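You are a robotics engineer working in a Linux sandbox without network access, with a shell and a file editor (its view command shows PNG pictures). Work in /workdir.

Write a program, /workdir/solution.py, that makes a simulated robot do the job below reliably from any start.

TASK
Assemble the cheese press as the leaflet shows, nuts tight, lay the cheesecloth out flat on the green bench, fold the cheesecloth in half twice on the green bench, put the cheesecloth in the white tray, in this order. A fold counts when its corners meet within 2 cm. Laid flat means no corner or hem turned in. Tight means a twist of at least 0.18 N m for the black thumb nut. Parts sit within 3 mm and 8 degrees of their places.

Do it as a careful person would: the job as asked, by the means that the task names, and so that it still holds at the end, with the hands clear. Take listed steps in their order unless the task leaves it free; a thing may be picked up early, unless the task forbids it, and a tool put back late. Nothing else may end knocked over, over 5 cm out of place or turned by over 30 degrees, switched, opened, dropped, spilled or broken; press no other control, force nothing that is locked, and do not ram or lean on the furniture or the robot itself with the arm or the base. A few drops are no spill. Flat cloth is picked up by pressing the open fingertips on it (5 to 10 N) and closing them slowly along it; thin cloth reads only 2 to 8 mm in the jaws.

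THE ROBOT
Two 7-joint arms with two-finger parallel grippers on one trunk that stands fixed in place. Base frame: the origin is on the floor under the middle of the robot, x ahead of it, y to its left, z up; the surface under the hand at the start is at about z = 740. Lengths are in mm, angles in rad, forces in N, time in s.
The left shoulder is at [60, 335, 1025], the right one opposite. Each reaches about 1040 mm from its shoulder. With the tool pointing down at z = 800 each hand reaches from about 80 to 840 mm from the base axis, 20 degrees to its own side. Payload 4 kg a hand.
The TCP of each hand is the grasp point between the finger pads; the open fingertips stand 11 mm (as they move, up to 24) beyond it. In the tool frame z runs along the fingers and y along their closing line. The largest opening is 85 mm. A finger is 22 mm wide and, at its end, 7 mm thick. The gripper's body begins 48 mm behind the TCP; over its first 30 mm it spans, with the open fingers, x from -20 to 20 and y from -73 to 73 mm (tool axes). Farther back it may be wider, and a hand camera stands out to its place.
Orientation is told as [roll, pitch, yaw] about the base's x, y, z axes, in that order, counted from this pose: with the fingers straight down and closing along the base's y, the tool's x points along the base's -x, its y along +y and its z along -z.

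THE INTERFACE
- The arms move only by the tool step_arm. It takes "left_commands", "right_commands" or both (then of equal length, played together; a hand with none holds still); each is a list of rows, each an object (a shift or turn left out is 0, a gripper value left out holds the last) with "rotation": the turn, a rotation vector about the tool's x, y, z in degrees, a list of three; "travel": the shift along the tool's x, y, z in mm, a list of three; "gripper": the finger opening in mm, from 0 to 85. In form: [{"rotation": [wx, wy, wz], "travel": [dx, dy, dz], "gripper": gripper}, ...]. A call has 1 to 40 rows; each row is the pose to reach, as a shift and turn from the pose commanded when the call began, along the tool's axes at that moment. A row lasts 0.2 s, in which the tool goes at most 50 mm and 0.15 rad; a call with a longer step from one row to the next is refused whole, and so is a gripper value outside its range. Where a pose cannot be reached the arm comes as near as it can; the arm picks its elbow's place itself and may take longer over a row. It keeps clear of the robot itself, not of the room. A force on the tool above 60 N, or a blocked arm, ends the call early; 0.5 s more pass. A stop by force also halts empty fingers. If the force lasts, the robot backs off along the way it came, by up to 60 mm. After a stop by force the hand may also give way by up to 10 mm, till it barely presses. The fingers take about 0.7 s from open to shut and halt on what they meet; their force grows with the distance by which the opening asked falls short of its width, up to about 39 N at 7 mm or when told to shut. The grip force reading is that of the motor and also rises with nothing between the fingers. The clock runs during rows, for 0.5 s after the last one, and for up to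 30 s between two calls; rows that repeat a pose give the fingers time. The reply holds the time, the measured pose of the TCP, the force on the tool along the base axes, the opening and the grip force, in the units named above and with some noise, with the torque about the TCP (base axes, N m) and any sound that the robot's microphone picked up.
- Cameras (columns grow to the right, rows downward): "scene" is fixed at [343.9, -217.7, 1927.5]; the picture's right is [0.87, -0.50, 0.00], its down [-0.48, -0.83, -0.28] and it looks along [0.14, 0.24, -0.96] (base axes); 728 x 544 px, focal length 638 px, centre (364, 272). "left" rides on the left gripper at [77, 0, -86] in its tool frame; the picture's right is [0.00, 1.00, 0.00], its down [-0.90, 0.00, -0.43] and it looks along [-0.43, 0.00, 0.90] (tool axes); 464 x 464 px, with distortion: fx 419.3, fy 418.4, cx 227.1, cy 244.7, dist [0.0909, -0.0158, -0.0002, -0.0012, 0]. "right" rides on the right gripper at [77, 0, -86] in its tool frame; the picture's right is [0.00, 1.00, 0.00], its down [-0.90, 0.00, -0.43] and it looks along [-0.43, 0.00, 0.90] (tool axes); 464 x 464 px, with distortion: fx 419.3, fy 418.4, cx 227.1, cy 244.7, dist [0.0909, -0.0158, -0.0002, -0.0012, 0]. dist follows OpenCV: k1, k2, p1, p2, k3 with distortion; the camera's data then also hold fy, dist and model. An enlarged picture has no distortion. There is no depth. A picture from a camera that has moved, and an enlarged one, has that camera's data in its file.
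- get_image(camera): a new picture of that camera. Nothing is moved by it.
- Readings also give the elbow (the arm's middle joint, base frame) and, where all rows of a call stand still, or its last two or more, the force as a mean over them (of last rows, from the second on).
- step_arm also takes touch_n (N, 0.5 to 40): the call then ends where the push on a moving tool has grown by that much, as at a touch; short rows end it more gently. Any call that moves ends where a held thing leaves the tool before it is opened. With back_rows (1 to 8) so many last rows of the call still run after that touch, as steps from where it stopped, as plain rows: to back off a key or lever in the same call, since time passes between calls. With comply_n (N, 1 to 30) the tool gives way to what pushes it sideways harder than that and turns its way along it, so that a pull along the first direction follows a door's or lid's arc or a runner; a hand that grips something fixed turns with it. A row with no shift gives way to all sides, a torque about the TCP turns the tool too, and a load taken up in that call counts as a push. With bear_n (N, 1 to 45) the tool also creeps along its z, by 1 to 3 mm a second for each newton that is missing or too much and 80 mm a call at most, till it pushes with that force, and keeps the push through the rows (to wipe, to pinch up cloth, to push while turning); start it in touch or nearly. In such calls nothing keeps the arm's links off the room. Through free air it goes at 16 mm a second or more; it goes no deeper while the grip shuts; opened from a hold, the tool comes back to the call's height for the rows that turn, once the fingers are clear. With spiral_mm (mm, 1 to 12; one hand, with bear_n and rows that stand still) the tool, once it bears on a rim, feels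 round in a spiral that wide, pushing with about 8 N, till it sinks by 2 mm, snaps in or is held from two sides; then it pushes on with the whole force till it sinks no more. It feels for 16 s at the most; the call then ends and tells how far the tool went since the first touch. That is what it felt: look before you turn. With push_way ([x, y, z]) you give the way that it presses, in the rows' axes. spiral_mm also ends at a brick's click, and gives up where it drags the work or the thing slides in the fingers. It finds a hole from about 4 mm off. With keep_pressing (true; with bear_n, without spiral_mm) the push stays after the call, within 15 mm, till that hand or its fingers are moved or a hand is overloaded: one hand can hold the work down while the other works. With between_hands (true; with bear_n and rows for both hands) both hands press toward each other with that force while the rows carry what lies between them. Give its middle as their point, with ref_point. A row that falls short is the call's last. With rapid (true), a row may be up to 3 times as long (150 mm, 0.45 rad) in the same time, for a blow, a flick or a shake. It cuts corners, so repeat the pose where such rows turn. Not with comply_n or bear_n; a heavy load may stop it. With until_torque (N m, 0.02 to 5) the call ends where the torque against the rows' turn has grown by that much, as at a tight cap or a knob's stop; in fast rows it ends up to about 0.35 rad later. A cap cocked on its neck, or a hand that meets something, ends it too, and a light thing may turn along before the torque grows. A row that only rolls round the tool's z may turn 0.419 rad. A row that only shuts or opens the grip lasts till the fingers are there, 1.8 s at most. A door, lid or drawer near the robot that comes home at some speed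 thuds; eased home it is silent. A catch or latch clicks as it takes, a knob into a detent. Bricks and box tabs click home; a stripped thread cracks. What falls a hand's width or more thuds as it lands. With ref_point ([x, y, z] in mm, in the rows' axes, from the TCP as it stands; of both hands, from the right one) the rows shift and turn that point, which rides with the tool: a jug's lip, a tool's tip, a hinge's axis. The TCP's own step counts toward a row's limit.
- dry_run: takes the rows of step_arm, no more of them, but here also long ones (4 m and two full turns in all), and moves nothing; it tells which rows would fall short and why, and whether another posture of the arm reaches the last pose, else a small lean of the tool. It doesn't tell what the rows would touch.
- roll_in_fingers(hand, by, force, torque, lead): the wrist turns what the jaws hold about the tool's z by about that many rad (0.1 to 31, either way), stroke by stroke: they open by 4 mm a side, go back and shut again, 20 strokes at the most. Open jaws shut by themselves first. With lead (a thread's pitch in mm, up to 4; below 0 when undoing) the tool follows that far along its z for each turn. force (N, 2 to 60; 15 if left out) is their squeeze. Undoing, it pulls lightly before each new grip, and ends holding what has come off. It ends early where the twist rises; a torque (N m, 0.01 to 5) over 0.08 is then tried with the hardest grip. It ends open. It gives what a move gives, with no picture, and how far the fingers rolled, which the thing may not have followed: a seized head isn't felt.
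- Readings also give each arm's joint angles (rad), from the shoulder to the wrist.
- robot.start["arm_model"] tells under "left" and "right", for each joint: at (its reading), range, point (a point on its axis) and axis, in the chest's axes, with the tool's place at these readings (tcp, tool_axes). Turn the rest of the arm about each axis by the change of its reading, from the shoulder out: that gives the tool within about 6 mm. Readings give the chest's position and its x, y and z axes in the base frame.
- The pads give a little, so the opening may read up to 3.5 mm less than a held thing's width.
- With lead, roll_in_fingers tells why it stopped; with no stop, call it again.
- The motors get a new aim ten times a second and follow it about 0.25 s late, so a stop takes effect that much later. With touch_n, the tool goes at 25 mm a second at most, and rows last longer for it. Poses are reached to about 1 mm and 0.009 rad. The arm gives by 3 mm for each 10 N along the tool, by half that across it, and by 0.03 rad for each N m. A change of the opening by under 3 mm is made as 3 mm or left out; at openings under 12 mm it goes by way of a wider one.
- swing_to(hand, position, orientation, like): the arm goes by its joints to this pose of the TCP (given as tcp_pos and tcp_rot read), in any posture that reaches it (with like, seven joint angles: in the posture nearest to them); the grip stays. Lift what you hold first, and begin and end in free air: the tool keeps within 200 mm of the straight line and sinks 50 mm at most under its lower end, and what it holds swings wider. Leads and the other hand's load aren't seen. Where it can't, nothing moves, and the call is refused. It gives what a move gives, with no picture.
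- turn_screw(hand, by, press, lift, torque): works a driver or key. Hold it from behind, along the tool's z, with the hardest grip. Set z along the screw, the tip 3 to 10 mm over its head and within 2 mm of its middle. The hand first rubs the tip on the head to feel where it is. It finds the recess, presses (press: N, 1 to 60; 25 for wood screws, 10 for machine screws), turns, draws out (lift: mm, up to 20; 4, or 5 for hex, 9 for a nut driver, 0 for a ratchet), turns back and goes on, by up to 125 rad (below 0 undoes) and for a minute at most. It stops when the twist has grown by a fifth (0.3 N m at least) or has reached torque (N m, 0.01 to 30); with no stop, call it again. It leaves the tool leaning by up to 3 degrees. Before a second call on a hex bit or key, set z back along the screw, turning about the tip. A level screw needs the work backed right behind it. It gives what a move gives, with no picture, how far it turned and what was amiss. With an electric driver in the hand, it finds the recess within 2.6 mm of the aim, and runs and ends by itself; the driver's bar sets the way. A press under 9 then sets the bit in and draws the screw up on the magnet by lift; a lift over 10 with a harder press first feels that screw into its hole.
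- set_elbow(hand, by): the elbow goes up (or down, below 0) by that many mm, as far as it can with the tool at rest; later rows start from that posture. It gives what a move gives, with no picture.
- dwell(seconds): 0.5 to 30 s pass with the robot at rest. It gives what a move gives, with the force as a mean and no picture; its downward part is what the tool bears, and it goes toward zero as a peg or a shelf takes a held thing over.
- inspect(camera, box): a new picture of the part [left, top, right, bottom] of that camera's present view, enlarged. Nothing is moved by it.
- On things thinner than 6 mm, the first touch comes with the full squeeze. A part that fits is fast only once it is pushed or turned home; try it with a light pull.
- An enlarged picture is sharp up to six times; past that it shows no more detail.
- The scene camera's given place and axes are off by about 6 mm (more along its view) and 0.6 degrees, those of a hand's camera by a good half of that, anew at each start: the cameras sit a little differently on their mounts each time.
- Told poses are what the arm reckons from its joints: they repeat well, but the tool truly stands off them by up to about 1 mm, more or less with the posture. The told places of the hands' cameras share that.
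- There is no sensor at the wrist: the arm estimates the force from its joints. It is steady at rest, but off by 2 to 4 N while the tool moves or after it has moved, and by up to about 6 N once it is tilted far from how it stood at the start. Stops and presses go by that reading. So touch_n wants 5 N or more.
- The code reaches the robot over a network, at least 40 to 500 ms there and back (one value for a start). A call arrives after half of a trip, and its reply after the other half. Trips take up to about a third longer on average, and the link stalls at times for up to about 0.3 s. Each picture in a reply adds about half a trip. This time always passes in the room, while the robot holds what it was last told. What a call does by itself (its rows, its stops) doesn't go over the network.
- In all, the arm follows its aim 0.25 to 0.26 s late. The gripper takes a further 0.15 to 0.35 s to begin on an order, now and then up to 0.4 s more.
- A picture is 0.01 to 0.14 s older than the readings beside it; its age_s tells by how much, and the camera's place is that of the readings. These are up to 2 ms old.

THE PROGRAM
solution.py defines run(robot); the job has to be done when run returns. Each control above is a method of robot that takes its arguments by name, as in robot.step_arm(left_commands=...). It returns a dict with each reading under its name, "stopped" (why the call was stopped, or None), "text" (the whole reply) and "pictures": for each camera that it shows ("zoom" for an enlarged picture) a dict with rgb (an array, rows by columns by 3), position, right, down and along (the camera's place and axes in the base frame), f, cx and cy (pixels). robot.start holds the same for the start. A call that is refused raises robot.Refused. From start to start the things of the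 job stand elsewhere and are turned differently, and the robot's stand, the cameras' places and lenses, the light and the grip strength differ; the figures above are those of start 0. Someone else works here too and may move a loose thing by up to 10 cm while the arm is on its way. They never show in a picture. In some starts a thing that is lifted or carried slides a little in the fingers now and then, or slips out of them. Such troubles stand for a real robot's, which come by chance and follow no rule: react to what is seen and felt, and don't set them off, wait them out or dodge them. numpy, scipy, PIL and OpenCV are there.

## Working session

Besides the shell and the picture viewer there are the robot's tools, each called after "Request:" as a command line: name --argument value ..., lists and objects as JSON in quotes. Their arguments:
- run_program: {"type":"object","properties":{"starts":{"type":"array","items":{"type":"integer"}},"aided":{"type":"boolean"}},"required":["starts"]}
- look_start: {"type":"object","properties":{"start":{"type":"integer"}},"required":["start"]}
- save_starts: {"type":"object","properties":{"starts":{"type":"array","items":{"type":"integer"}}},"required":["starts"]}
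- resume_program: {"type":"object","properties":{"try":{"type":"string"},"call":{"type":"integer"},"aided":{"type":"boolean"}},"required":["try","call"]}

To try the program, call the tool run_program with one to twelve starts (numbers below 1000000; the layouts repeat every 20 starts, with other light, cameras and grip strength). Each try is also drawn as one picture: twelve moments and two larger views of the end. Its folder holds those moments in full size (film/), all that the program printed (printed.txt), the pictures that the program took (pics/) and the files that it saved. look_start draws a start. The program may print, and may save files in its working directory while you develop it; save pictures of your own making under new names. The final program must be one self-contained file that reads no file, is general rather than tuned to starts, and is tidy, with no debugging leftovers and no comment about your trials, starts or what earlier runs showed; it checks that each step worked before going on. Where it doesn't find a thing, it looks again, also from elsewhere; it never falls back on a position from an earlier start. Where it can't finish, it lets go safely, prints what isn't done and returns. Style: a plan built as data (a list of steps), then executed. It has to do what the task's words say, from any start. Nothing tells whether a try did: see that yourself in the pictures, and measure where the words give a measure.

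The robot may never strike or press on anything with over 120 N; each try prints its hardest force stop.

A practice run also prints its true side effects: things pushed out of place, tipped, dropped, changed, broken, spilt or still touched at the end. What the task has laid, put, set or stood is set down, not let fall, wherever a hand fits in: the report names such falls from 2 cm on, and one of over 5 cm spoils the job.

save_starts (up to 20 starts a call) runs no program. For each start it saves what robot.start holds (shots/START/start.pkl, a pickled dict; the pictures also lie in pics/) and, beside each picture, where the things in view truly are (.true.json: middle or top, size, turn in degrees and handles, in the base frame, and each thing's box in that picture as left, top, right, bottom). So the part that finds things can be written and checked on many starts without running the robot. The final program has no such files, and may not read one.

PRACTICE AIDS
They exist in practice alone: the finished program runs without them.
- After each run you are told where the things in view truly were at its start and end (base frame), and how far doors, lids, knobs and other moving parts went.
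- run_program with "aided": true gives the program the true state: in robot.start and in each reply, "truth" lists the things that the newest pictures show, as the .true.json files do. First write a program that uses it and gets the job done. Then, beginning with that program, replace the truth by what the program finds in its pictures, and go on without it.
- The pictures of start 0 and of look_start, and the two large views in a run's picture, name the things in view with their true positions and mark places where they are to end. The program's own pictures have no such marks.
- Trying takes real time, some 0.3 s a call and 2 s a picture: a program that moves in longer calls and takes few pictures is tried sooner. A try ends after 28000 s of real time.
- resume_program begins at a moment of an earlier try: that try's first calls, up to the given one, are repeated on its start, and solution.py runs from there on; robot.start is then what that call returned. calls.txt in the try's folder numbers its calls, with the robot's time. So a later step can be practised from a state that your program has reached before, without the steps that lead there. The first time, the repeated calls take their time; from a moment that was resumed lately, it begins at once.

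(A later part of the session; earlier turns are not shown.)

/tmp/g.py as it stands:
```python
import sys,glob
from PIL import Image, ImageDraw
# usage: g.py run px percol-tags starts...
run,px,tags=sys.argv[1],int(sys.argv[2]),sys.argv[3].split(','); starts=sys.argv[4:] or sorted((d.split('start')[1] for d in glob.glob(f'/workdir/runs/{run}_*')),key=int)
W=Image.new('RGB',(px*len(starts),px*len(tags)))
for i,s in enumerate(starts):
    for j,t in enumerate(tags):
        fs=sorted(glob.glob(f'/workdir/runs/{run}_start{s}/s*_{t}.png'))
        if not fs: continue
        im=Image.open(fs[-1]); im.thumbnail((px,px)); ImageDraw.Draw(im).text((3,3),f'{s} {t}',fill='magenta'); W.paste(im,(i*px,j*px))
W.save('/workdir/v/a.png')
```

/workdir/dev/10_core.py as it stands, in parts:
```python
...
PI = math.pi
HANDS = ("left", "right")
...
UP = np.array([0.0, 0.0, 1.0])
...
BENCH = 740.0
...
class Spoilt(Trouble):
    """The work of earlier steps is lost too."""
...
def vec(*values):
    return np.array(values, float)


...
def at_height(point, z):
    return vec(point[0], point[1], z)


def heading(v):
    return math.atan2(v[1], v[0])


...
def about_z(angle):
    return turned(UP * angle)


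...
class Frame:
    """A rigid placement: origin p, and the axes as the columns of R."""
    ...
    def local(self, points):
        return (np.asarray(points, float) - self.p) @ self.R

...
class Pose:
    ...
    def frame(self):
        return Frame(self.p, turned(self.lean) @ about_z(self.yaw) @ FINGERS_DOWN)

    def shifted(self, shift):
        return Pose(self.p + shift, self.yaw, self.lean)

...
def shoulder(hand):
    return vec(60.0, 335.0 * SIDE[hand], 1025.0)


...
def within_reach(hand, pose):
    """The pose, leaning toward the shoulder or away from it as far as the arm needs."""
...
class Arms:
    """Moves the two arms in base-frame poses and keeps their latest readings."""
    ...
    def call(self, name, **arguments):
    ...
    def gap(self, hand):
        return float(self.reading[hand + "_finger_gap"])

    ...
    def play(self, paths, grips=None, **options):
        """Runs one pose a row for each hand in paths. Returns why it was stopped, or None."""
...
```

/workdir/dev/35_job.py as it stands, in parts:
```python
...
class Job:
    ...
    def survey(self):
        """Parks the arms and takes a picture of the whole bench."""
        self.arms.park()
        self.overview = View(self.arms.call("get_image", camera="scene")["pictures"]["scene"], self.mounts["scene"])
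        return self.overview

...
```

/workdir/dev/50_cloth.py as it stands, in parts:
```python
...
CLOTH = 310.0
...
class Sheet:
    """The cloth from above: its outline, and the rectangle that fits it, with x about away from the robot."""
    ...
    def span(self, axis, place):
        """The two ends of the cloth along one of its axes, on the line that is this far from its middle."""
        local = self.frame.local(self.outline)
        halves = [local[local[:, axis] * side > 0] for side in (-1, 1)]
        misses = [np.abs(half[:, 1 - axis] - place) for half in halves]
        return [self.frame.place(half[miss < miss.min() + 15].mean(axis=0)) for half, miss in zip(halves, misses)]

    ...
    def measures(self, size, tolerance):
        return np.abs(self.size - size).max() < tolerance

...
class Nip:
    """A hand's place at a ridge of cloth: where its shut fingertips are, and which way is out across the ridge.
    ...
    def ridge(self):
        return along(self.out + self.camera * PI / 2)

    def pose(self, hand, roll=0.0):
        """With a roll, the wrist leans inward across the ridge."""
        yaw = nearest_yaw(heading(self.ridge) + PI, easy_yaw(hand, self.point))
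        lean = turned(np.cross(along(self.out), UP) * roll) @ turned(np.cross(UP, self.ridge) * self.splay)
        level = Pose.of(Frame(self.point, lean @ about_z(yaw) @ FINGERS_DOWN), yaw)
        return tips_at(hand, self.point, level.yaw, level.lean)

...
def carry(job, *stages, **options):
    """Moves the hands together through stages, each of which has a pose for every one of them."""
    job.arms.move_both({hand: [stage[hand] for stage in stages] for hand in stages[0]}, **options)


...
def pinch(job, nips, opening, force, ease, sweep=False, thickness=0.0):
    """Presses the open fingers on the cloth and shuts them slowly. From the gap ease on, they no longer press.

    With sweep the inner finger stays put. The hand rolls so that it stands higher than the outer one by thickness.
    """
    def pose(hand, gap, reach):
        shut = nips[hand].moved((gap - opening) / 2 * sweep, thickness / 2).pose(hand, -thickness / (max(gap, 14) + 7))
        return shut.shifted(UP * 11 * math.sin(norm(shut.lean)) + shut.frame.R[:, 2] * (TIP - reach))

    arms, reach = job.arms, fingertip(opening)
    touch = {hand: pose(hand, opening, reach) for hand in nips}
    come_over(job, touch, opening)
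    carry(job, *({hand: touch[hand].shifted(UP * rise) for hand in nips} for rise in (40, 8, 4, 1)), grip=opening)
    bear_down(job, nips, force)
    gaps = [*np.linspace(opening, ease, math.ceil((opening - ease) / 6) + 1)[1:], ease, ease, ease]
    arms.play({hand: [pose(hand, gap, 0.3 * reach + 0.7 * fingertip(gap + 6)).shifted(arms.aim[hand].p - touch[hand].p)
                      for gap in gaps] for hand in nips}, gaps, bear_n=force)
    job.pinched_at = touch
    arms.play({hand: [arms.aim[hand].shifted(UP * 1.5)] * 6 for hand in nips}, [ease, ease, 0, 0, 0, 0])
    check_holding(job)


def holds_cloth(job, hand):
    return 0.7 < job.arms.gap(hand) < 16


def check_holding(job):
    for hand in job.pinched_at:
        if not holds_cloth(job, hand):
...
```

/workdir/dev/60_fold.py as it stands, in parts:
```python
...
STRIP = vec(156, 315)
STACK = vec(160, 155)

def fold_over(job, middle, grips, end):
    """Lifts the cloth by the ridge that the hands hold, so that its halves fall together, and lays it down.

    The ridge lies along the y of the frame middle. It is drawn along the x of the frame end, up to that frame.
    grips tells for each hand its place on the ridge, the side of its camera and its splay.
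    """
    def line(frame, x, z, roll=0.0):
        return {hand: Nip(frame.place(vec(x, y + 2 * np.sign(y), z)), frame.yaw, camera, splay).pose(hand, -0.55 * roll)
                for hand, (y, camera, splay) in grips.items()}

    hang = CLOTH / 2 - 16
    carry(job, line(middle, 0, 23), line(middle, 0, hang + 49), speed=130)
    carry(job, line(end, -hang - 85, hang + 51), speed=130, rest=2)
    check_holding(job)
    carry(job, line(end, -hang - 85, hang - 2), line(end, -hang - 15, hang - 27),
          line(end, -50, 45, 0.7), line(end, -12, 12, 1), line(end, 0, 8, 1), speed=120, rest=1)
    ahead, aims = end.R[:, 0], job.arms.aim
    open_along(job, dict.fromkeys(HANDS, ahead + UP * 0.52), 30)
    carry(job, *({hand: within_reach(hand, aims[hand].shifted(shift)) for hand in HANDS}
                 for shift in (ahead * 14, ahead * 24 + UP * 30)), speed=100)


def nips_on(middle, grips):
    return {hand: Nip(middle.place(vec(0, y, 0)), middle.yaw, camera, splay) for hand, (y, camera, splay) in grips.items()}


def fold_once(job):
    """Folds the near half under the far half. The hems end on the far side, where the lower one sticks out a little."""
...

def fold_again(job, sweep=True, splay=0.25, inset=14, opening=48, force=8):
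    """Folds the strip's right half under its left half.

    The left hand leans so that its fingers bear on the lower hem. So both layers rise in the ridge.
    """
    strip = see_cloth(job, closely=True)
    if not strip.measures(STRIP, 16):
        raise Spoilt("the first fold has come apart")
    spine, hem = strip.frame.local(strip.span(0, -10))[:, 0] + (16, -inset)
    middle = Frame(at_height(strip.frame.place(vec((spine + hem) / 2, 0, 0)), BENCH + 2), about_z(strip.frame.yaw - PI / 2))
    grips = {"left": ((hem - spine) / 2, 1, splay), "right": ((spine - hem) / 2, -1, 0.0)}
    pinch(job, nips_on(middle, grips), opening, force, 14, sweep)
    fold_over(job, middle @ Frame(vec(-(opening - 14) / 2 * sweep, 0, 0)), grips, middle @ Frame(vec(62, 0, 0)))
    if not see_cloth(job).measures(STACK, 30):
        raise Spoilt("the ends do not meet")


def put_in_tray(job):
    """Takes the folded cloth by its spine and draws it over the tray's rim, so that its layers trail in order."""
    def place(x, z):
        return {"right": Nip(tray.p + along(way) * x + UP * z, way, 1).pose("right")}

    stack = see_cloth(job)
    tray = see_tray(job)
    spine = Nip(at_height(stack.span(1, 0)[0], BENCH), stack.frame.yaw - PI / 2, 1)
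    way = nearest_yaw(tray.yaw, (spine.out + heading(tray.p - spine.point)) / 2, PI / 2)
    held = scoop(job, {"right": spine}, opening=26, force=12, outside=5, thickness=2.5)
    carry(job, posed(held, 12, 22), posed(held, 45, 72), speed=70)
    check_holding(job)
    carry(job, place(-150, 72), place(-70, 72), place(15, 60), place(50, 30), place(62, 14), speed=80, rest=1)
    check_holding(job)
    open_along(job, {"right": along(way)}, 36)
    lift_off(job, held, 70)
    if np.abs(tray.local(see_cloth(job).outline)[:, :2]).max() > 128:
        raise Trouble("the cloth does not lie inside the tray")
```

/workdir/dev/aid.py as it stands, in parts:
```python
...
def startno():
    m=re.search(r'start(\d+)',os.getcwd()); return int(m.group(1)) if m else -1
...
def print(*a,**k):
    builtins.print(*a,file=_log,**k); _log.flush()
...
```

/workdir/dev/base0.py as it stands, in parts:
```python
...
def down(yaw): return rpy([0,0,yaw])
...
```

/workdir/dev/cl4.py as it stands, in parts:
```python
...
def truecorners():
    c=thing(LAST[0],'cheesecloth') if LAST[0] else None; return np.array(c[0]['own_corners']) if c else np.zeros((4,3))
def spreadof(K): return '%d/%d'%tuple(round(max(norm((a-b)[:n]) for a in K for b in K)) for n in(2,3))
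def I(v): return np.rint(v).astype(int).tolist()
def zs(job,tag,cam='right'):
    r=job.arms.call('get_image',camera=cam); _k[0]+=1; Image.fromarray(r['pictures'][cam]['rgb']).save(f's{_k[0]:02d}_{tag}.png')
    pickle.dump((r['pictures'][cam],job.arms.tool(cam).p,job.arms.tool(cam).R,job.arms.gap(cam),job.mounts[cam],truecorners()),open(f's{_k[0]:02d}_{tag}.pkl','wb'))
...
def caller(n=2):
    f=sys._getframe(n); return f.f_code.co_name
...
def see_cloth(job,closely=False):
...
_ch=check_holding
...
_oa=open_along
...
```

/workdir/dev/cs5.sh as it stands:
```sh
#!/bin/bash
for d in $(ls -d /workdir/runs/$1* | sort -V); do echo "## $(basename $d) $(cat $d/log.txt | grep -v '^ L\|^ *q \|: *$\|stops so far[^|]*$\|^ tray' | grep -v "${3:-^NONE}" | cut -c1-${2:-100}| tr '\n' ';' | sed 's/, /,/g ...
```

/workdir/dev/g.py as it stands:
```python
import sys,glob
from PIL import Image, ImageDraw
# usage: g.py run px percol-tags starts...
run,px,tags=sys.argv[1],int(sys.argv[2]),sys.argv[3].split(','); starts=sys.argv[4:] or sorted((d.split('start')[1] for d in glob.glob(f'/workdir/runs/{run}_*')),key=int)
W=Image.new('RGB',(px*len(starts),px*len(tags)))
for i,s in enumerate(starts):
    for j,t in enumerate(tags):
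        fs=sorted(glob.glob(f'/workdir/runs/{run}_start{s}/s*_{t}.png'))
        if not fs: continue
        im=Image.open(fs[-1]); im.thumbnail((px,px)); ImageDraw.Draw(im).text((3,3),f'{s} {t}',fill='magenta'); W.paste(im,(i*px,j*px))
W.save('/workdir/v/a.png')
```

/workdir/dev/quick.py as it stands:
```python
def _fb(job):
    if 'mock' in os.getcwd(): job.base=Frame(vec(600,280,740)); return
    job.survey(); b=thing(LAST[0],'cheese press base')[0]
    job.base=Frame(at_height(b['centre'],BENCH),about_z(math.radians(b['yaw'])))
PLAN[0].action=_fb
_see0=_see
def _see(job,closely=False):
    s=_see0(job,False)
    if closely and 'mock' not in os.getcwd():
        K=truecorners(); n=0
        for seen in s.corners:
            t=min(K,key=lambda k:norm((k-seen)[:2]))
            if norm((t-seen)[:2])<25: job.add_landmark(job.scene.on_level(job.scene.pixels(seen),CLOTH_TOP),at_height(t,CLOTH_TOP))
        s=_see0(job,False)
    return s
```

View /workdir/v/a.png

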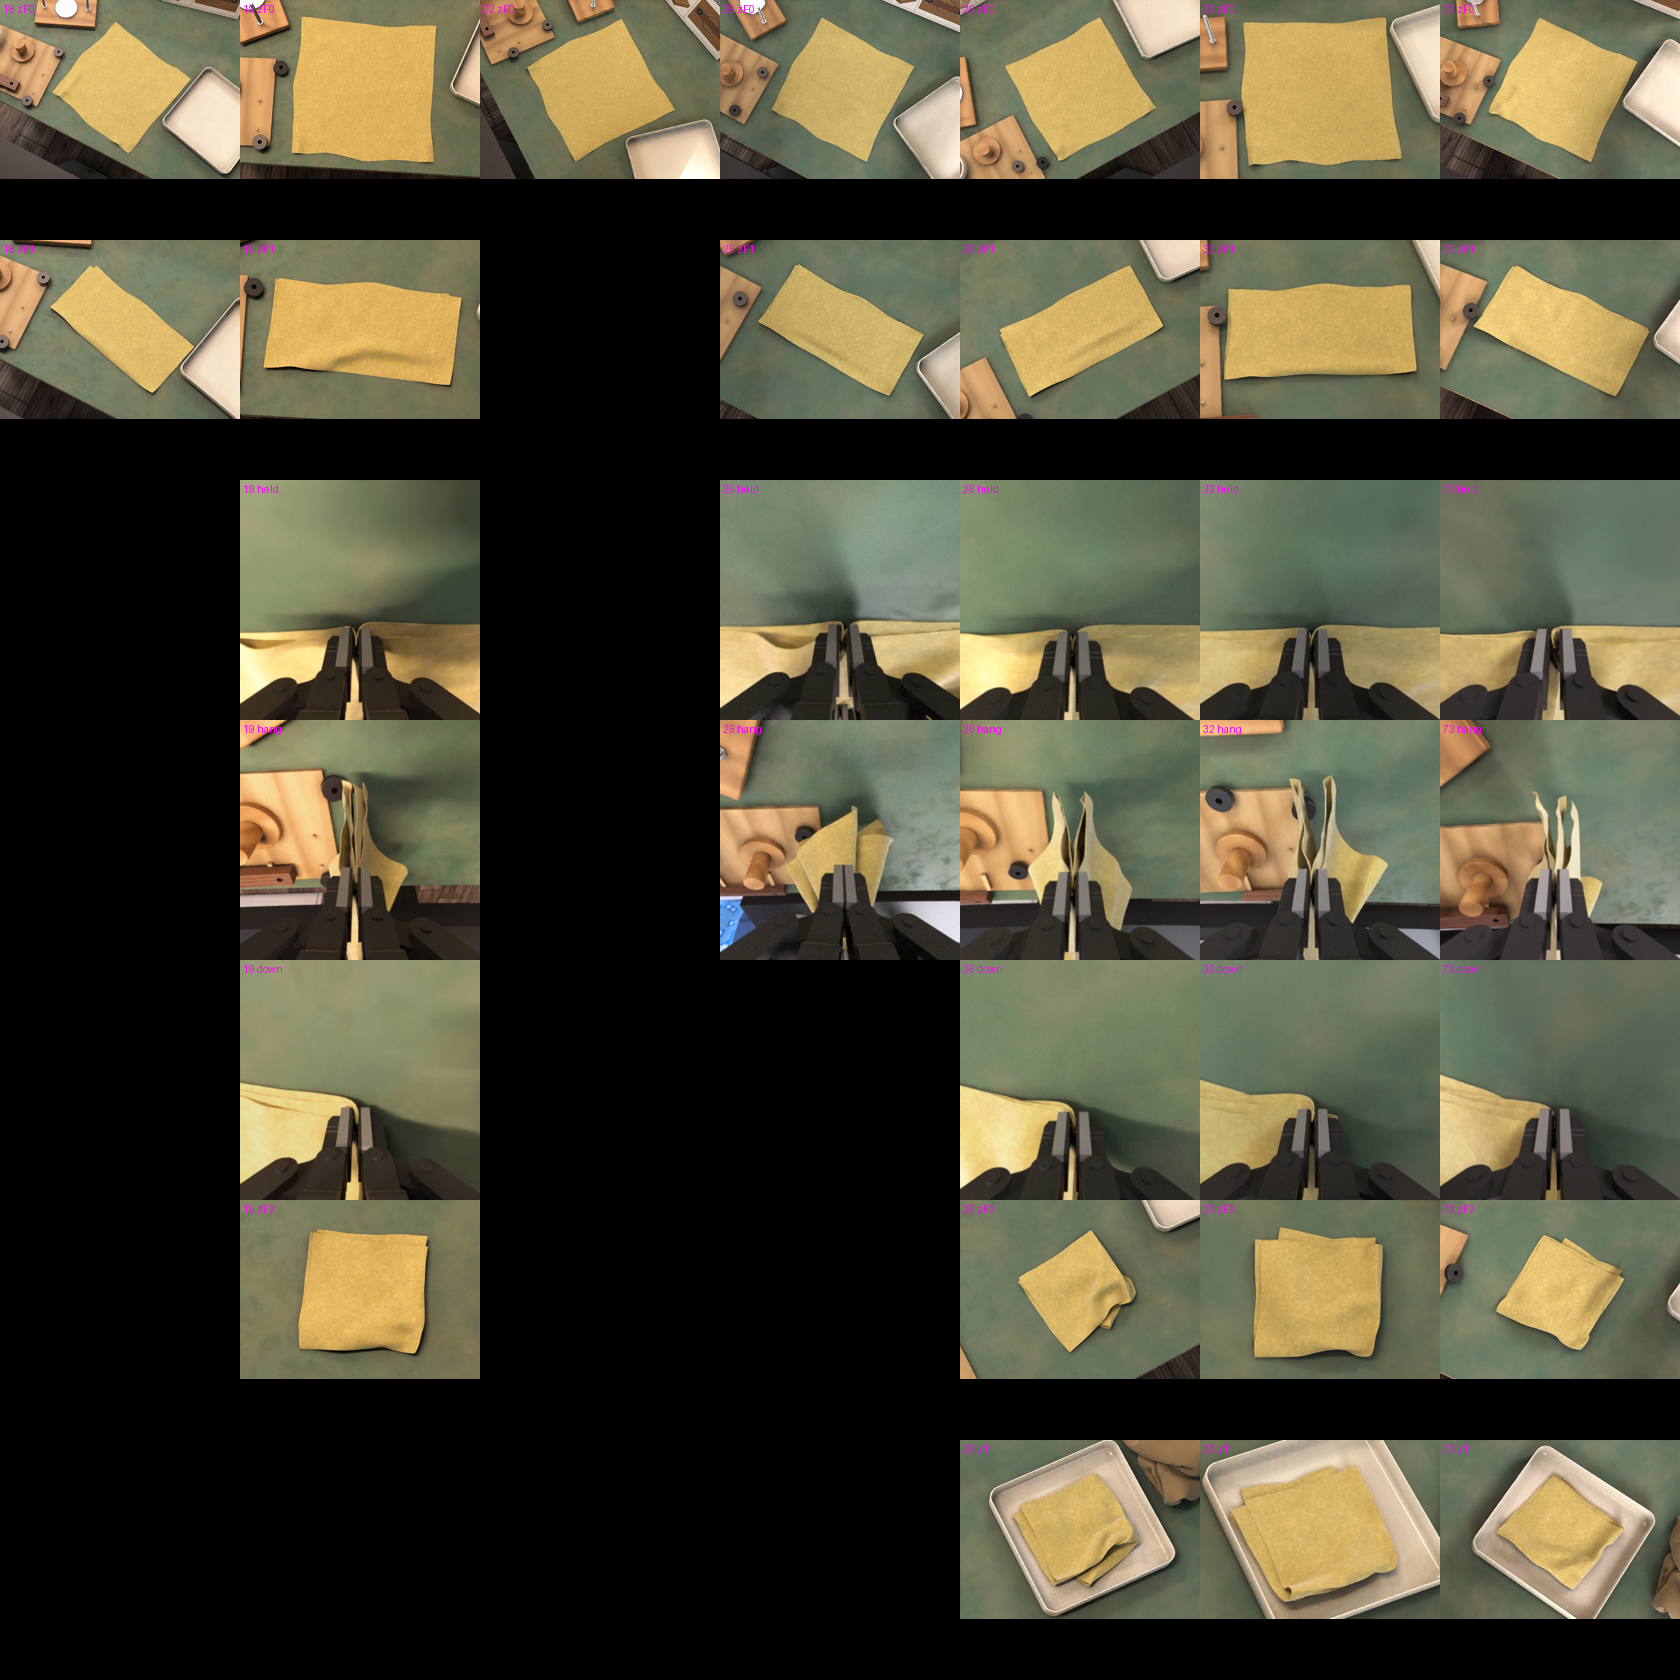

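```bash
cd /workdir && python3 - <<'E'
import re
s=open('dev/60_fold.py').read()
a=s.index('def fold_over('); b=s.index('def nips_on(')
s=s[:a]+'''HANG = CLOTH / 2 + 35
LAY_DOWN = ((-224, 137, 0), (-154, 112, 0), (-50, 45, 0.7), (-12, 12, 1), (0, 8, 1))


def ridge_at(frame, grips, x, z, roll=0.0):
    """The hands' poses that hold the ridge along the frame's y. grips tells each hand's place, camera side and splay."""
    return {hand: Nip(frame.place(vec(x, y + 2 * np.sign(y), z)), frame.yaw, camera, splay).pose(hand, -0.55 * roll)
            for hand, (y, camera, splay) in grips.items()}


def lay_down(job, end, grips, path=LAY_DOWN):
    """Draws the hanging cloth along the x of the frame end, up to that frame."""
    carry(job, ridge_at(end, grips, path[0][0], HANG, path[0][2]), speed=130, rest=2)
    check_holding(job)
    carry(job, *(ridge_at(end, grips, *stage) for stage in path), speed=120, rest=1)


def fold_over(job, middle, grips, end):
    """Lifts the cloth by the ridge that the hands hold, so that its halves fall together, and lays it down."""
    carry(job, ridge_at(middle, grips, 0, 23), speed=60)
    check_holding(job)
    carry(job, ridge_at(middle, grips, 0, HANG), speed=130)
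    check_holding(job)
    lay_down(job, end, grips)
    ahead, aims = end.R[:, 0], job.arms.aim
    open_along(job, dict.fromkeys(HANDS, ahead + UP * 0.52), 30)
    carry(job, *({hand: within_reach(hand, aims[hand].shifted(shift)) for hand in HANDS}
                 for shift in (ahead * 14, ahead * 24 + UP * 30)), speed=100)


'''+s[b:]
a=s.index('def fold_again('); b=s.index('def put_in_tray(')
s=s[:a]+'''def fold_again(job, inset=16, lean=0.0):
    """Folds the strip's right half under its left half.

    The hand at the hems leans so that its fingers bear on the lower one. So both layers rise in the ridge.
    """
    strip = see_cloth(job, closely=True)
    if not strip.measures(STRIP, 16):
        raise Spoilt("the first fold has come apart")
    spine, hem = strip.frame.local(strip.span(0, -10))[:, 0] + (inset, -13)
    middle = Frame(at_height(strip.frame.place(vec((spine + hem) / 2, 0, 0)), BENCH + 2), about_z(strip.frame.yaw - PI / 2))
    near, far = sorted(HANDS, key=lambda hand: abs(heading(middle.p - shoulder(hand)) - strip.frame.yaw))
    grips = {far: ((hem - spine) / 2, 1, 0.2), near: ((spine - hem) / 2, -1, lean)}
    pinch(job, nips_on(middle, grips), opening=48, force=8, ease=14)
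    fold_over(job, middle, grips, middle @ Frame(vec(80, 0, 0)))
    if not see_cloth(job).measures(STACK, 30):
        raise Spoilt("the ends do not meet")


'''+s[b:]
open('dev/60_fold.py','w').write(s)
s=open('dev/50_cloth.py').read()
s=s.replace('''    arms.play({hand: [arms.aim[hand].shifted(UP * 1.5)] * 6 for hand in nips}, [ease, ease, 0, 0, 0, 0])
    check_holding(job)
''','''    arms.play({hand: [arms.aim[hand].shifted(UP * 1.5)] * 6 for hand in nips}, [ease, ease, 0, 0, 0, 0])
    for _ in range(3):
        before = [arms.gap(hand) for hand in nips]
        if max(before) < 3.4:
            break
        arms.play({hand: [arms.aim[hand]] * 3 for hand in nips}, [0] * 3)
        if max(np.subtract(before, [arms.gap(hand) for hand in nips])) < 0.3:
            break
    check_holding(job)
''')
open('dev/50_cloth.py','w').write(s)
E
cat > dev/main_h3.py <<'E'
N=startno()
VAR={18:{'inset':34},19:{'inset':34},22:{'inset':5,'lean':0.15},26:{'inset':34},32:{'inset':5,'lean':0.15},73:{'inset':24},25:{'inset':24}}
A=VAR.get(N,{}); print('V',A)
PATHS={'A':LAY_DOWN,
 'B':((-224,137,1),(-154,112,1),(-50,45,1),(-12,12,1),(0,8,1)),
 'C':((-235,160,1),(-190,135,1),(-150,100,1),(-95,42,1),(-60,14,1),(0,8,1)),
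 'D':((-235,160,0),(-190,135,0),(-150,100,0.2),(-95,42,0.7),(-60,14,1),(0,8,1))}
ORDER={18:'ABCD',19:'CDAB',22:'BADC',26:'DCBA',32:'CABD',73:'ACDB',25:'BDAC'}.get(N,'ABCD')
def check_holding(job):
    if caller() in('pinch',) or caller()=='fold_over': print(' g',*[job.arms.gap(h) for h in job.pinched_at])
    _ch(job)
_pl=Arms.play
def _play(self,paths,grips=None,**o):
    if grips==[0]*3: print(' g0',*[self.gap(h) for h in paths])
    return _pl(self,paths,grips,**o)
Arms.play=_play
_ld=lay_down
def lay_down(job,end,grips):
    second=caller(3)=='fold_again'; cam=[h for h in grips if grips[h][1]==1][0]
    for i,p in enumerate(ORDER):
        if i: carry(job,ridge_at(end,grips,-60,90,0.5),speed=130)
        if second and i==0: zs(job,'hang',cam)
        _ld(job,end,grips,PATHS[p])
        r=job.arms.call('get_image',camera='scene'); D=end.local(truecorners())
        if second:
            zs(job,'down'+str(i),cam)
            print(' ',p,spreadof(D),'x',I(D[:,0]),'y',I(D[:,1]-D[:,1].mean()),'z',I(D[:,2]+2))
        else: print(' ',p,'miss',I(D[3]-D[0]),I(D[2]-D[1]))
def open_along(job,*a): _oa(job,*a)
def f1(job):
    try: fold_once(job)
    except Spoilt as t: print('F1 SPOILT',t)
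PLAN[10].action=f1
def f2(job):
    try: fold_again(job,**A)
    except Spoilt as t: print('F2 SPOILT',t)
PLAN[11].action=f2
for s in PLAN[9:]: s.tries=2
PLAN[9].tries=3
if 'mock' in os.getcwd():
    Sheet.measures=lambda *a:True; Sheet.lies_flat=True; Sheet.corner_gap=lambda *a:0
    PLAN[8].action=lambda job:job.survey()
PLAN=PLAN[:1]+PLAN[8:12]+PLAN[13:]
E
dev/build.sh dev/aid.py dev/cl4.py dev/quick.py dev/main_h3.py && python3 dev/mock.py 24 2>&1 | tail -5; tail -30 /tmp/mock*/log.txt 2>/dev/null | cut -c1-150; grep -n "chdir\|mock" dev/mock.py | head
```

```text
24 calls 141 Not done: put the cloth in the tray
33:    d=f'/tmp/mock_start{a}'; os.system(f'rm -rf {d}; mkdir {d}'); os.chdir(d); R=Robot(2)
```

Request:
run_program --starts '[18,19,22,25,26,32,73]' --aided true

```text
start 18: the program ran to its end; ended at 281 s after 129 calls; force stops 0; side effects: cloth tray was pushed out of place; picture: runs/073_start18/film.png
truly, at the start (base frame, mm): cheese press base middle [626.0, 271.0, 810.0], turned -68.0 degrees; cheese hoop middle [423.0, 442.0, 775.0], turned 85.0 degrees; wooden follower middle [430.0, 326.0, 784.0], turned 25.0 degrees; press bar middle [314.0, 368.0, 766.0], turned -87.0 degrees; black thumb nut middle [294.0, 229.0, 757.0], turned -166.0 degrees; black thumb nut middle [478.0, 220.0, 757.0], turned -41.0 degrees; cheesecloth middle [527.0, 39.0, 749.0], its own corners [[652.0, -75.0, 741.0], [677.0, 108.0, 741.0], [388.0, 136.0, 741.0], [402.0, -82.0, 741.0]], 59% lying open; green bench top [663.0, -120.0, 740.0], turned -90.0 degrees; cloth tray top [518.0, -263.0, 744.0], turned -105.0 degrees; white tray middle [518.0, -263.0, 755.0], turned -105.0 degrees; press parts board middle [386.0, 336.0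, 748.0], turned -87.0 degrees
truly, at the end (base frame, mm): cheese press base middle [626.0, 271.0, 810.0], turned -68.0 degrees; cheese hoop middle [423.0, 442.0, 775.0], turned 85.0 degrees; wooden follower middle [430.0, 326.0, 784.0], turned 25.0 degrees; press bar middle [314.0, 368.0, 766.0], turned -87.0 degrees; black thumb nut middle [294.0, 229.0, 757.0], turned -166.0 degrees; black thumb nut middle [478.0, 220.0, 757.0], turned -41.0 degrees; cheesecloth middle [469.0, -2.0, 741.0], its own corners [[476.0, -175.0, 741.0], [552.0, 123.0, 741.0], [586.0, 146.0, 741.0], [539.0, -166.0, 745.0]], 61% lying open; green bench top [663.0, -120.0, 740.0], turned -90.0 degrees; cloth tray top [542.0, -483.0, 763.0], turned -103.0 degrees; white tray middle [542.0, -482.0, 773.0], turned -103.0 degrees; brown shorts middle [657.0, -595.0, 763.0], its own corners (two of the hem, then the upper outer ends) [[618.0, -547.0, 741.0], [638.0, -650.0, 741.0], [675.0, -668.0, 755.0], [569.0, -569.0, 741.0]], the middle of its top edge [678.0, -679.0, 778.0], 24% lying open; press parts board middle [386.0, 336.0, 748.0], turned -87.0 degrees

start 19: the program ran to its end; ended at 393 s after 166 calls; force stops 0; side effects: none; picture: runs/073_start19/film.png
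truly, at the start (base frame, mm): cheese press base middle [690.0, 213.0, 810.0], turned 25.0 degrees; cheese hoop middle [481.0, 359.0, 775.0], turned -89.0 degrees; wooden follower middle [469.0, 251.0, 784.0], turned 112.0 degrees; press bar middle [372.0, 307.0, 766.0], turned -89.0 degrees; black thumb nut middle [353.0, 156.0, 757.0], turned 155.0 degrees; black thumb nut middle [523.0, 130.0, 750.0], turned -137.0 degrees; cheesecloth middle [559.0, -65.0, 751.0], its own corners [[703.0, -154.0, 741.0], [705.0, 4.0, 741.0], [414.0, 25.0, 741.0], [436.0, -189.0, 741.0]], 57% lying open; green bench top [713.0, -170.0, 740.0], turned -90.0 degrees; cloth tray top [576.0, -362.0, 744.0], turned -113.0 degrees; press parts board middle [443.0, 273.0, 748.0], turned -89.0 degrees; white tray middle [576.0, -362.0, 755.0], turned -113.0 degrees
truly, at the end (base frame, mm): cheese press base middle [690.0, 213.0, 810.0], turned 25.0 degrees; cheese hoop middle [481.0, 359.0, 775.0], turned -89.0 degrees; wooden follower middle [469.0, 251.0, 784.0], turned 112.0 degrees; press bar middle [372.0, 307.0, 766.0], turned -89.0 degrees; black thumb nut middle [353.0, 156.0, 757.0], turned 155.0 degrees; black thumb nut middle [523.0, 130.0, 750.0], turned -137.0 degrees; cheesecloth middle [549.0, -380.0, 749.0], its own corners [[654.0, -327.0, 745.0], [618.0, -356.0, 748.0], [616.0, -302.0, 763.0], [650.0, -339.0, 746.0]], 28% lying open; green bench top [713.0, -170.0, 740.0], turned -90.0 degrees; cloth tray top [557.0, -404.0, 744.0], turned -112.0 degrees; white tray middle [557.0, -404.0, 755.0], turned -112.0 degrees; brown shorts middle [709.0, -637.0, 772.0], its own corners (two of the hem, then the upper outer ends) [[668.0, -604.0, 741.0], [688.0, -699.0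, 741.0], [718.0, -712.0, 762.0], [621.0, -620.0, 741.0]], the middle of its top edge [727.0, -714.0, 790.0], 21% lying open; press parts board middle [443.0, 273.0, 748.0], turned -89.0 degrees

start 22: the program ran to its end; ended at 427 s after 171 calls; force stops 0; side effects: cloth tray was pushed out of place; picture: runs/073_start22/film.png
truly, at the start (base frame, mm): cheese press base middle [597.0, 275.0, 810.0], turned -96.0 degrees; cheese hoop middle [385.0, 418.0, 775.0], turned 34.0 degrees; wooden follower middle [393.0, 289.0, 784.0], turned -93.0 degrees; press bar middle [286.0, 355.0, 766.0], turned -93.0 degrees; black thumb nut middle [317.0, 185.0, 757.0], turned 146.0 degrees; black thumb nut middle [443.0, 214.0, 757.0], turned 1.0 degrees; cheesecloth middle [451.0, 38.0, 749.0], its own corners [[574.0, -84.0, 741.0], [598.0, 100.0, 741.0], [307.0, 129.0, 741.0], [328.0, -90.0, 741.0]], 57% lying open; green bench top [613.0, -120.0, 740.0], turned -90.0 degrees; cloth tray top [566.0, -282.0, 744.0], turned -106.0 degrees; press parts board middle [354.0, 316.0, 748.0], turned -93.0 degrees; white tray middle [566.0, -282.0, 755.0], turned -106.0 degrees
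truly, at the end (base frame, mm): cheese press base middle [597.0, 275.0, 810.0], turned -96.0 degrees; cheese hoop middle [385.0, 418.0, 775.0], turned 34.0 degrees; wooden follower middle [393.0, 289.0, 784.0], turned -93.0 degrees; press bar middle [286.0, 355.0, 766.0], turned -93.0 degrees; black thumb nut middle [317.0, 185.0, 757.0], turned 146.0 degrees; black thumb nut middle [443.0, 214.0, 757.0], turned 1.0 degrees; cheesecloth middle [549.0, -337.0, 748.0], its own corners [[645.0, -299.0, 745.0], [609.0, -267.0, 745.0], [641.0, -283.0, 752.0], [656.0, -283.0, 745.0]], 29% lying open; green bench top [613.0, -120.0, 740.0], turned -90.0 degrees; cloth tray top [551.0, -332.0, 744.0], turned -105.0 degrees; brown shorts middle [611.0, -582.0, 772.0], its own corners (two of the hem, then the upper outer ends) [[568.0, -543.0, 741.0], [588.0, -649.0, 741.0], [616.0, -661.0, 763.0], [525.0, -550.0, 741.0]], the middle of its top edge [625.0, -662.0, 791.0], 21% lying open; press parts board middle [354.0, 316.0, 748.0], turned -93.0 degrees; white tray middle [551.0, -332.0, 755.0], turned -105.0 degrees

start 25: the program ran to its end; ended at 334 s after 153 calls; force stops 0; side effects: cloth tray was pushed out of place; picture: runs/073_start25/film.png
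truly, at the start (base frame, mm): cheese press base middle [585.0, 391.0, 810.0], turned 58.0 degrees; cheese hoop middle [376.0, 476.0, 775.0], turned -125.0 degrees; wooden follower middle [365.0, 340.0, 784.0], turned -63.0 degrees; press bar middle [250.0, 421.0, 755.0], turned 87.0 degrees; black thumb nut middle [412.0, 258.0, 757.0], turned -5.0 degrees; black thumb nut middle [280.0, 274.0, 758.0], turned 130.0 degrees; cheesecloth middle [446.0, 37.0, 751.0], its own corners [[536.0, -100.0, 741.0], [606.0, 76.0, 741.0], [325.0, 157.0, 741.0], [305.0, -64.0, 741.0]], 57% lying open; green bench top [613.0, -70.0, 740.0], turned -90.0 degrees; cloth tray top [532.0, -245.0, 744.0], turned -118.0 degrees; white tray middle [532.0, -245.0, 755.0], turned -118.0 degrees; press parts board middle [359.0, 368.0, 748.0], turned -90.0 degrees; cheese press leaflet middle [880.0, 5.0, 873.0], turned -87.0 degrees
truly, at the end (base frame, mm): cheese press base middle [585.0, 391.0, 810.0], turned 58.0 degrees; cheese hoop middle [376.0, 476.0, 775.0], turned -125.0 degrees; wooden follower middle [365.0, 340.0, 784.0], turned -63.0 degrees; press bar middle [250.0, 421.0, 755.0], turned 87.0 degrees; black thumb nut middle [412.0, 258.0, 757.0], turned -5.0 degrees; black thumb nut middle [280.0, 274.0, 758.0], turned 130.0 degrees; cheesecloth middle [504.0, -276.0, 747.0], its own corners [[609.0, -254.0, 745.0], [595.0, -243.0, 749.0], [598.0, -228.0, 756.0], [611.0, -235.0, 745.0]], 29% lying open; green bench top [613.0, -70.0, 740.0], turned -90.0 degrees; cloth tray top [505.0, -294.0, 744.0], turned -118.0 degrees; brown shorts middle [609.0, -535.0, 772.0], its own corners (two of the hem, then the upper outer ends) [[567.0, -500.0, 741.0], [588.0, -599.0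, 741.0], [617.0, -612.0, 762.0], [521.0, -508.0, 741.0]], the middle of its top edge [626.0, -614.0, 790.0], 21% lying open; press parts board middle [359.0, 368.0, 748.0], turned -90.0 degrees; white tray middle [505.0, -294.0, 755.0], turned -118.0 degrees

start 26: the program ran to its end; ended at 286 s after 134 calls; force stops 0; side effects: none; picture: runs/073_start26/film.png
truly, at the start (base frame, mm): cheese press base middle [635.0, 329.0, 810.0], turned 163.0 degrees; cheese hoop middle [440.0, 410.0, 775.0], turned -90.0 degrees; wooden follower middle [440.0, 300.0, 784.0], turned -90.0 degrees; press bar middle [292.0, 408.0, 755.0], turned 90.0 degrees; black thumb nut middle [341.0, 179.0, 750.0], turned -99.0 degrees; black thumb nut middle [363.0, 243.0, 757.0], turned -157.0 degrees; cheesecloth middle [522.0, -5.0, 749.0], its own corners [[639.0, -109.0, 741.0], [669.0, 60.0, 741.0], [385.0, 95.0, 741.0], [389.0, -127.0, 741.0]], 57% lying open; green bench top [663.0, -120.0, 740.0], turned -90.0 degrees; cloth tray top [576.0, -262.0, 744.0], turned -93.0 degrees; white tray middle [576.0, -262.0, 755.0], turned -93.0 degrees; press parts board middle [400.0, 325.0, 748.0], turned -90.0 degrees
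truly, at the end (base frame, mm): cheese press base middle [635.0, 329.0, 810.0], turned 163.0 degrees; cheese hoop middle [440.0, 410.0, 775.0], turned -90.0 degrees; wooden follower middle [440.0, 300.0, 784.0], turned -90.0 degrees; press bar middle [292.0, 408.0, 755.0], turned 90.0 degrees; black thumb nut middle [340.0, 179.0, 750.0], turned -100.0 degrees; black thumb nut middle [363.0, 243.0, 757.0], turned -157.0 degrees; cheesecloth middle [483.0, -10.0, 742.0], its own corners [[635.0, -149.0, 741.0], [649.0, 142.0, 741.0], [334.0, 132.0, 741.0], [345.0, -150.0, 741.0]], 92% lying open; green bench top [663.0, -120.0, 740.0], turned -90.0 degrees; cloth tray top [576.0, -268.0, 744.0], turned -94.0 degrees; brown shorts middle [661.0, -582.0, 772.0], its own corners (two of the hem, then the upper outer ends) [[618.0, -543.0, 741.0], [638.0, -650.0, 741.0], [666.0, -661.0, 763.0], [575.0, -550.0, 741.0]], the middle of its top edge [674.0, -662.0, 791.0], 21% lying open; press parts board middle [400.0, 325.0, 748.0], turned -90.0 degrees

start 32: the program ran to its end; ended at 361 s after 152 calls; force stops 0; side effects: none; picture: runs/073_start32/film.png
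truly, at the start (base frame, mm): cheese press base middle [630.0, 204.0, 810.0], turned -85.0 degrees; cheese hoop middle [436.0, 295.0, 775.0], turned -86.0 degrees; wooden follower middle [408.0, 177.0, 784.0], turned 0.0 degrees; press bar middle [303.0, 100.0, 756.0], turned 94.0 degrees; black thumb nut middle [488.0, 80.0, 757.0], turned 83.0 degrees; black thumb nut middle [500.0, 184.0, 757.0], turned -114.0 degrees; cheesecloth middle [525.0, -115.0, 750.0], its own corners [[632.0, -209.0, 741.0], [678.0, -65.0, 741.0], [391.0, -12.0, 741.0], [388.0, -231.0, 741.0]], 56% lying open; green bench top [663.0, -220.0, 740.0], turned -90.0 degrees; cloth tray top [598.0, -360.0, 744.0], turned -71.0 degrees; press parts board middle [402.0, 207.0, 748.0], turned -86.0 degrees; white tray middle [598.0, -360.0, 755.0], turned -71.0 degrees
truly, at the end (base frame, mm): cheese press base middle [630.0, 204.0, 810.0], turned -85.0 degrees; cheese hoop middle [436.0, 295.0, 775.0], turned -86.0 degrees; wooden follower middle [408.0, 177.0, 784.0], turned 0.0 degrees; press bar middle [302.0, 100.0, 756.0], turned 94.0 degrees; black thumb nut middle [489.0, 72.0, 754.0], turned 80.0 degrees; black thumb nut middle [500.0, 184.0, 757.0], turned -114.0 degrees; cheesecloth middle [603.0, -394.0, 747.0], its own corners [[659.0, -294.0, 745.0], [640.0, -295.0, 750.0], [639.0, -298.0, 749.0], [650.0, -296.0, 745.0]], 28% lying open; green bench top [663.0, -220.0, 740.0], turned -90.0 degrees; cloth tray top [610.0, -399.0, 744.0], turned -70.0 degrees; brown shorts middle [661.0, -682.0, 772.0], its own corners (two of the hem, then the upper outer ends) [[618.0, -643.0, 741.0], [638.0, -749.0, 741.0], [666.0, -760.0, 763.0], [575.0, -650.0, 741.0]], the middle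 of its top edge [675.0, -762.0, 791.0], 21% lying open; white tray middle [610.0, -399.0, 755.0], turned -70.0 degrees

start 73: the program ran to its end; ended at 270 s after 119 calls; force stops 0; side effects: none; picture: runs/073_start73/film.png
truly, at the start (base frame, mm): cheese press base middle [640.0, 304.0, 810.0], turned -148.0 degrees; cheese hoop middle [421.0, 391.0, 775.0], turned 24.0 degrees; wooden follower middle [395.0, 248.0, 784.0], turned 89.0 degrees; press bar middle [312.0, 312.0, 766.0], turned -88.0 degrees; black thumb nut middle [290.0, 170.0, 757.0], turned 18.0 degrees; black thumb nut middle [415.0, 147.0, 757.0], turned 173.0 degrees; cheesecloth middle [509.0, -70.0, 751.0], its own corners [[639.0, -145.0, 741.0], [651.0, 20.0, 741.0], [358.0, 10.0, 741.0], [401.0, -207.0, 741.0]], 59% lying open; green bench top [663.0, -170.0, 740.0], turned -90.0 degrees; cloth tray top [595.0, -349.0, 744.0], turned -102.0 degrees; press parts board middle [383.0, 280.0, 748.0], turned -88.0 degrees; white tray middle [595.0, -349.0, 755.0], turned -102.0 degrees
truly, at the end (base frame, mm): cheese press base middle [640.0, 304.0, 810.0], turned -148.0 degrees; cheese hoop middle [421.0, 391.0, 775.0], turned 24.0 degrees; wooden follower middle [395.0, 248.0, 784.0], turned 89.0 degrees; press bar middle [312.0, 312.0, 766.0], turned -88.0 degrees; black thumb nut middle [290.0, 170.0, 757.0], turned 18.0 degrees; black thumb nut middle [415.0, 147.0, 757.0], turned 173.0 degrees; cheesecloth middle [452.0, -39.0, 743.0], its own corners [[493.0, -212.0, 741.0], [534.0, 92.0, 741.0], [525.0, 127.0, 750.0], [534.0, -188.0, 748.0]], 53% lying open; green bench top [663.0, -170.0, 740.0], turned -90.0 degrees; cloth tray top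 [595.0, -350.0, 744.0], turned -103.0 degrees; brown shorts middle [661.0, -632.0, 772.0], its own corners (two of the hem, then the upper outer ends) [[618.0, -593.0, 741.0], [638.0, -699.0, 741.0], [666.0, -710.0, 763.0], [575.0, -600.0, 741.0]], the middle of its top edge [675.0, -712.0, 791.0], 21% lying open; white tray middle [595.0, -350.0, 755.0], turned -103.0 degrees; press parts board middle [383.0, 280.0, 748.0], turned -88.0 degrees
```

```bash
cd /workdir; dev/cs5.sh 073 130 '^F0' | sed 's/; /;/g' | cut -c1-1700; python3 dev/g.py 073 240 zF1,hang,down0,down1,down2,down3,zF2,zT >/dev/null 2>&1
```

```text
## 073_start18 V {'inset': 34};g 1.9 1.6;g 1.9 1.9;g 1.9 1.9;g 1.9 1.9;A miss [-68,-20,0] [-28,-26,0];B miss [-67,-20,3] [-29,-28,0];C miss [-67,-19,1] [-30,-29,0];D miss [-64,-20,3] [-29,-29,0];F1 [179,321] miss [-66,-17,-3] [-31,-27,0] gap [0,0];F1 SPOILT the corners do not meet;F2 SPOILT the first fold has come apart;g0 5.1;g 5.1;T [180,320] SPREAD 338/338 x [-41,-5,25,21] y [-163,142,169,-148] z [1,1,1,4];put the cloth in the tray: the cloth does not lie inside the tray;g 0.0;put the cloth in the tray: the right hand does not hold the cloth;Not done: put the cloth in the tray;
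## 073_start19 V {'inset': 34};g 2.5 2.5;g 2.0 2.0;g 2.0 2.0;g 2.0 2.0;C miss [-2,-9,0] [23,-9,8];D miss [1,-7,-1] [20,-9,6];A miss [-3,-14,0] [28,-13,8];B miss [-2,-11,0] [24,-11,6];F1 [155,319] miss [-1,-10,0] [24,-11,-7] gap [0,25];F1 SPOILT the corners do not meet;g 2.8 2.0;g 2.5 2.0;g 2.5 2.0;C 51/51 x [-141,-142,-161,-126] y [6,-1,-21,16] z [1,1,7,1];D 59/59 x [-118,-142,-160,-121] y [16,-7,-26,17] z [1,1,9,1];A 50/51 x [-139,-143,-161,-128] y [11,-3,-23,14] z [1,1,11,1];B 49/50 x [-140,-140,-161,-127] y [9,-1,-22,13] z [1,1,10,1];F2 [157,169] SPREAD 51/52 x [10,-1,-23,14] y [-2,-2,19,-15] z [1,1,10,1];g0 8.1;g 8.1;#145 step_arm: stopped in row 5 (right hand): the held thing left the tool;put the cloth in the tray: the right hand does not hold the cloth;g0 7.6;g 7.6;T [155,169] SPREAD 54/56 x [17,-8,-27,17] y [10,-29,22,-3] z [5,8,23,6];Done: the press is assembled and the folded cloth lies in the tray.;
## 073_start22 V {'inset': 5,'lean': 0.15};g 0.3 1.7;lay the cloth out flat: the left hand does not hold the cloth;g0 5.9 2.0;g 5.9 2.0;g 2.0 2.0;g 2.0 2.0;g 2.0 2.0;B miss [3,17,9] [-30,21,4];A miss [3,15,8] [-28,19,5];D miss [3,16,9] [-30,20,4];C miss [1,14,8] [-29,20,4];F1 [162,318] miss [1,16,-8] [-31,18,-4] gap [0,0];g 1.7 3.3;g 1.7 2.6;g 1.7 2.6;B 65/65 x [-117,-153,-136,-142] y [16,-38,5,17] z [1,1,8,1];A 63/63 x [-120,-156,-135,-141] y [14,-38,6,18] z [1,1,9,1];D 76/76 x [-113,-160,-137,-142] y [16,-44,8,20] z [1,1,8,1];C 73/73 x [-114,-159,-137,-142] y [16,-42,6,21] z [1,1,8,1];F2 [179,157] SPREAD 69/69 x [13,-40,6,21] y [-22,22,-1,1] z [1,1,8,1];g0 4.3;g 4.3;T [178,152] SPREAD 50/50 x [10,-31,3,18] y [-14,10,1,4] z [5,5,12,5];Done: the press is assembled and the folded cloth lies in the tray.;
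## 073_start25 V {'inset': 24};g 2.0 2.0;g 1.6 2.0;g 1.6 2.0;g 1.6 2.0;B miss [0,-1,-1] [2,-6,2];D miss [1,-1,-1] [1,-6,1];A miss [1,-1,-1] [1,-5,0];C miss [-2,-2,-1] [1,-7,1];F1 [156,320] miss [-2,-2,1] [1,-7,-1] gap [0,0];g0 4.4 1.6;g 4.4 1.6;g 4.0 1.6;g 4.0 1.6;B 23/25 x [-135,-140,-148,-146] y [10,-8,-9,7] z [1,8,11,1];D 25/26 x [-132,-142,-149,-147] y [10,-8,-8,5] z [1,8,10,1];A 20/22 x [-136,-141,-149,-147] y [9,-8,-7,6] z [1,9,11,1];C 27/28 x [-133,-143,-151,-147] y [11,-8,-9,6] z [1,7,10,1];F2 [160,160] SPREAD 26/28 x [10,-7,-9,7] y [-11,-1,7,4] z [1,8,10,1];g0 5.6;g 5.6;T [161,163] SPREAD 28/30 x [11,-6,-10,5] y [-11,-6,9,8] z [5,9,16,5];Done: the press is assembled and the folded cloth lies in the tray.;
## 073_start26 V {'inset': 34};g 0.0 2.0;lay the cloth out flat: the left hand does not hold the cloth;g0 2.3 7.6;g 2.3 7.6;lay the cloth out flat: the cloth does not lie flat;g 2.0 2.3;lay the cloth out flat: the cloth does not lie flat;Not done: lay the cloth out flat;fold the cloth in half;fold the cloth in half again;put the cloth in the tray;
## 073_start32 V {'inset': 5,'lean': 0.15};g 2.0 2.0;g 2.0 2.0;g 2.0 2.0;g 2.0 2.0;C miss [3,-3,0] [5,-5,2];A miss [2,-6,-1] [7,-4,1];B miss [1,-7,-1] [6,-4,0];D miss [2,-7,-1] [6,-5,1];F1 [156,317] miss [1,-7,1] [6,-4,-1] gap [0,8];g0 5.2 3.2;g 5.2 3.2;g 5.2 3.2;g 5.2 3.2;C 18/19 x [-141,-144,-147,-145] y [10,-1,-7,-1] z [1,6,6,1];A 20/21 x [-139,-144,-147,-143] y [10,-3,-8,0] z [2,7,7,1];B 24/24 x [-134,-141,-142,-138] y [13,-4,-9,1] z [2,7,7,1];D 20/21 x [-138,-143,-144,-141] y [11,-4,-8,2] z [2,8,7,2];F2 [166,159] SPREAD 21/21 x [11,-5,-8,1] y [-5,2,3,-1] z [2,8,7,2];g 3.2;T [167,159] SPREAD 20/21 x [12,-6,-8,3] y [-3,3,1,-1] z [5,10,9,5];Done: the press is assembled and the folded cloth lies in the tray.;
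## 073_start73 V {'inset': 24};g0 4.8 2.0;g 4.8 2.0;g0 4.0 3.2;g 4.0 3.2;g 2.8 2.0;g 2.0 2.0;A miss [-35,-30,1] [16,-35,8];C miss [-38,-29,6] [13,-39,6];D miss [-36,-28,-5] [14,-34,9];B miss [-38,-29,6] [9,-35,9];F1 [133,197] miss [-42,-23,-6] [6,-36,-9] gap [49,38];F1 SPOILT the corners do not meet;F2 SPOILT the first fold has come apart;g 0.0;put the cloth in the tray: the right hand does not hold the cloth;g 2.5;#112 step_arm: stopped in row 3 (right hand): the held thing left the tool;T [155,324] SPREAD 341/341 x [-27,11,2,14] y [-167,137,172,-143] z [1,1,10,8];put the cloth in the tray: the cloth does not lie inside the tray;Not done: put the cloth in the tray;
```

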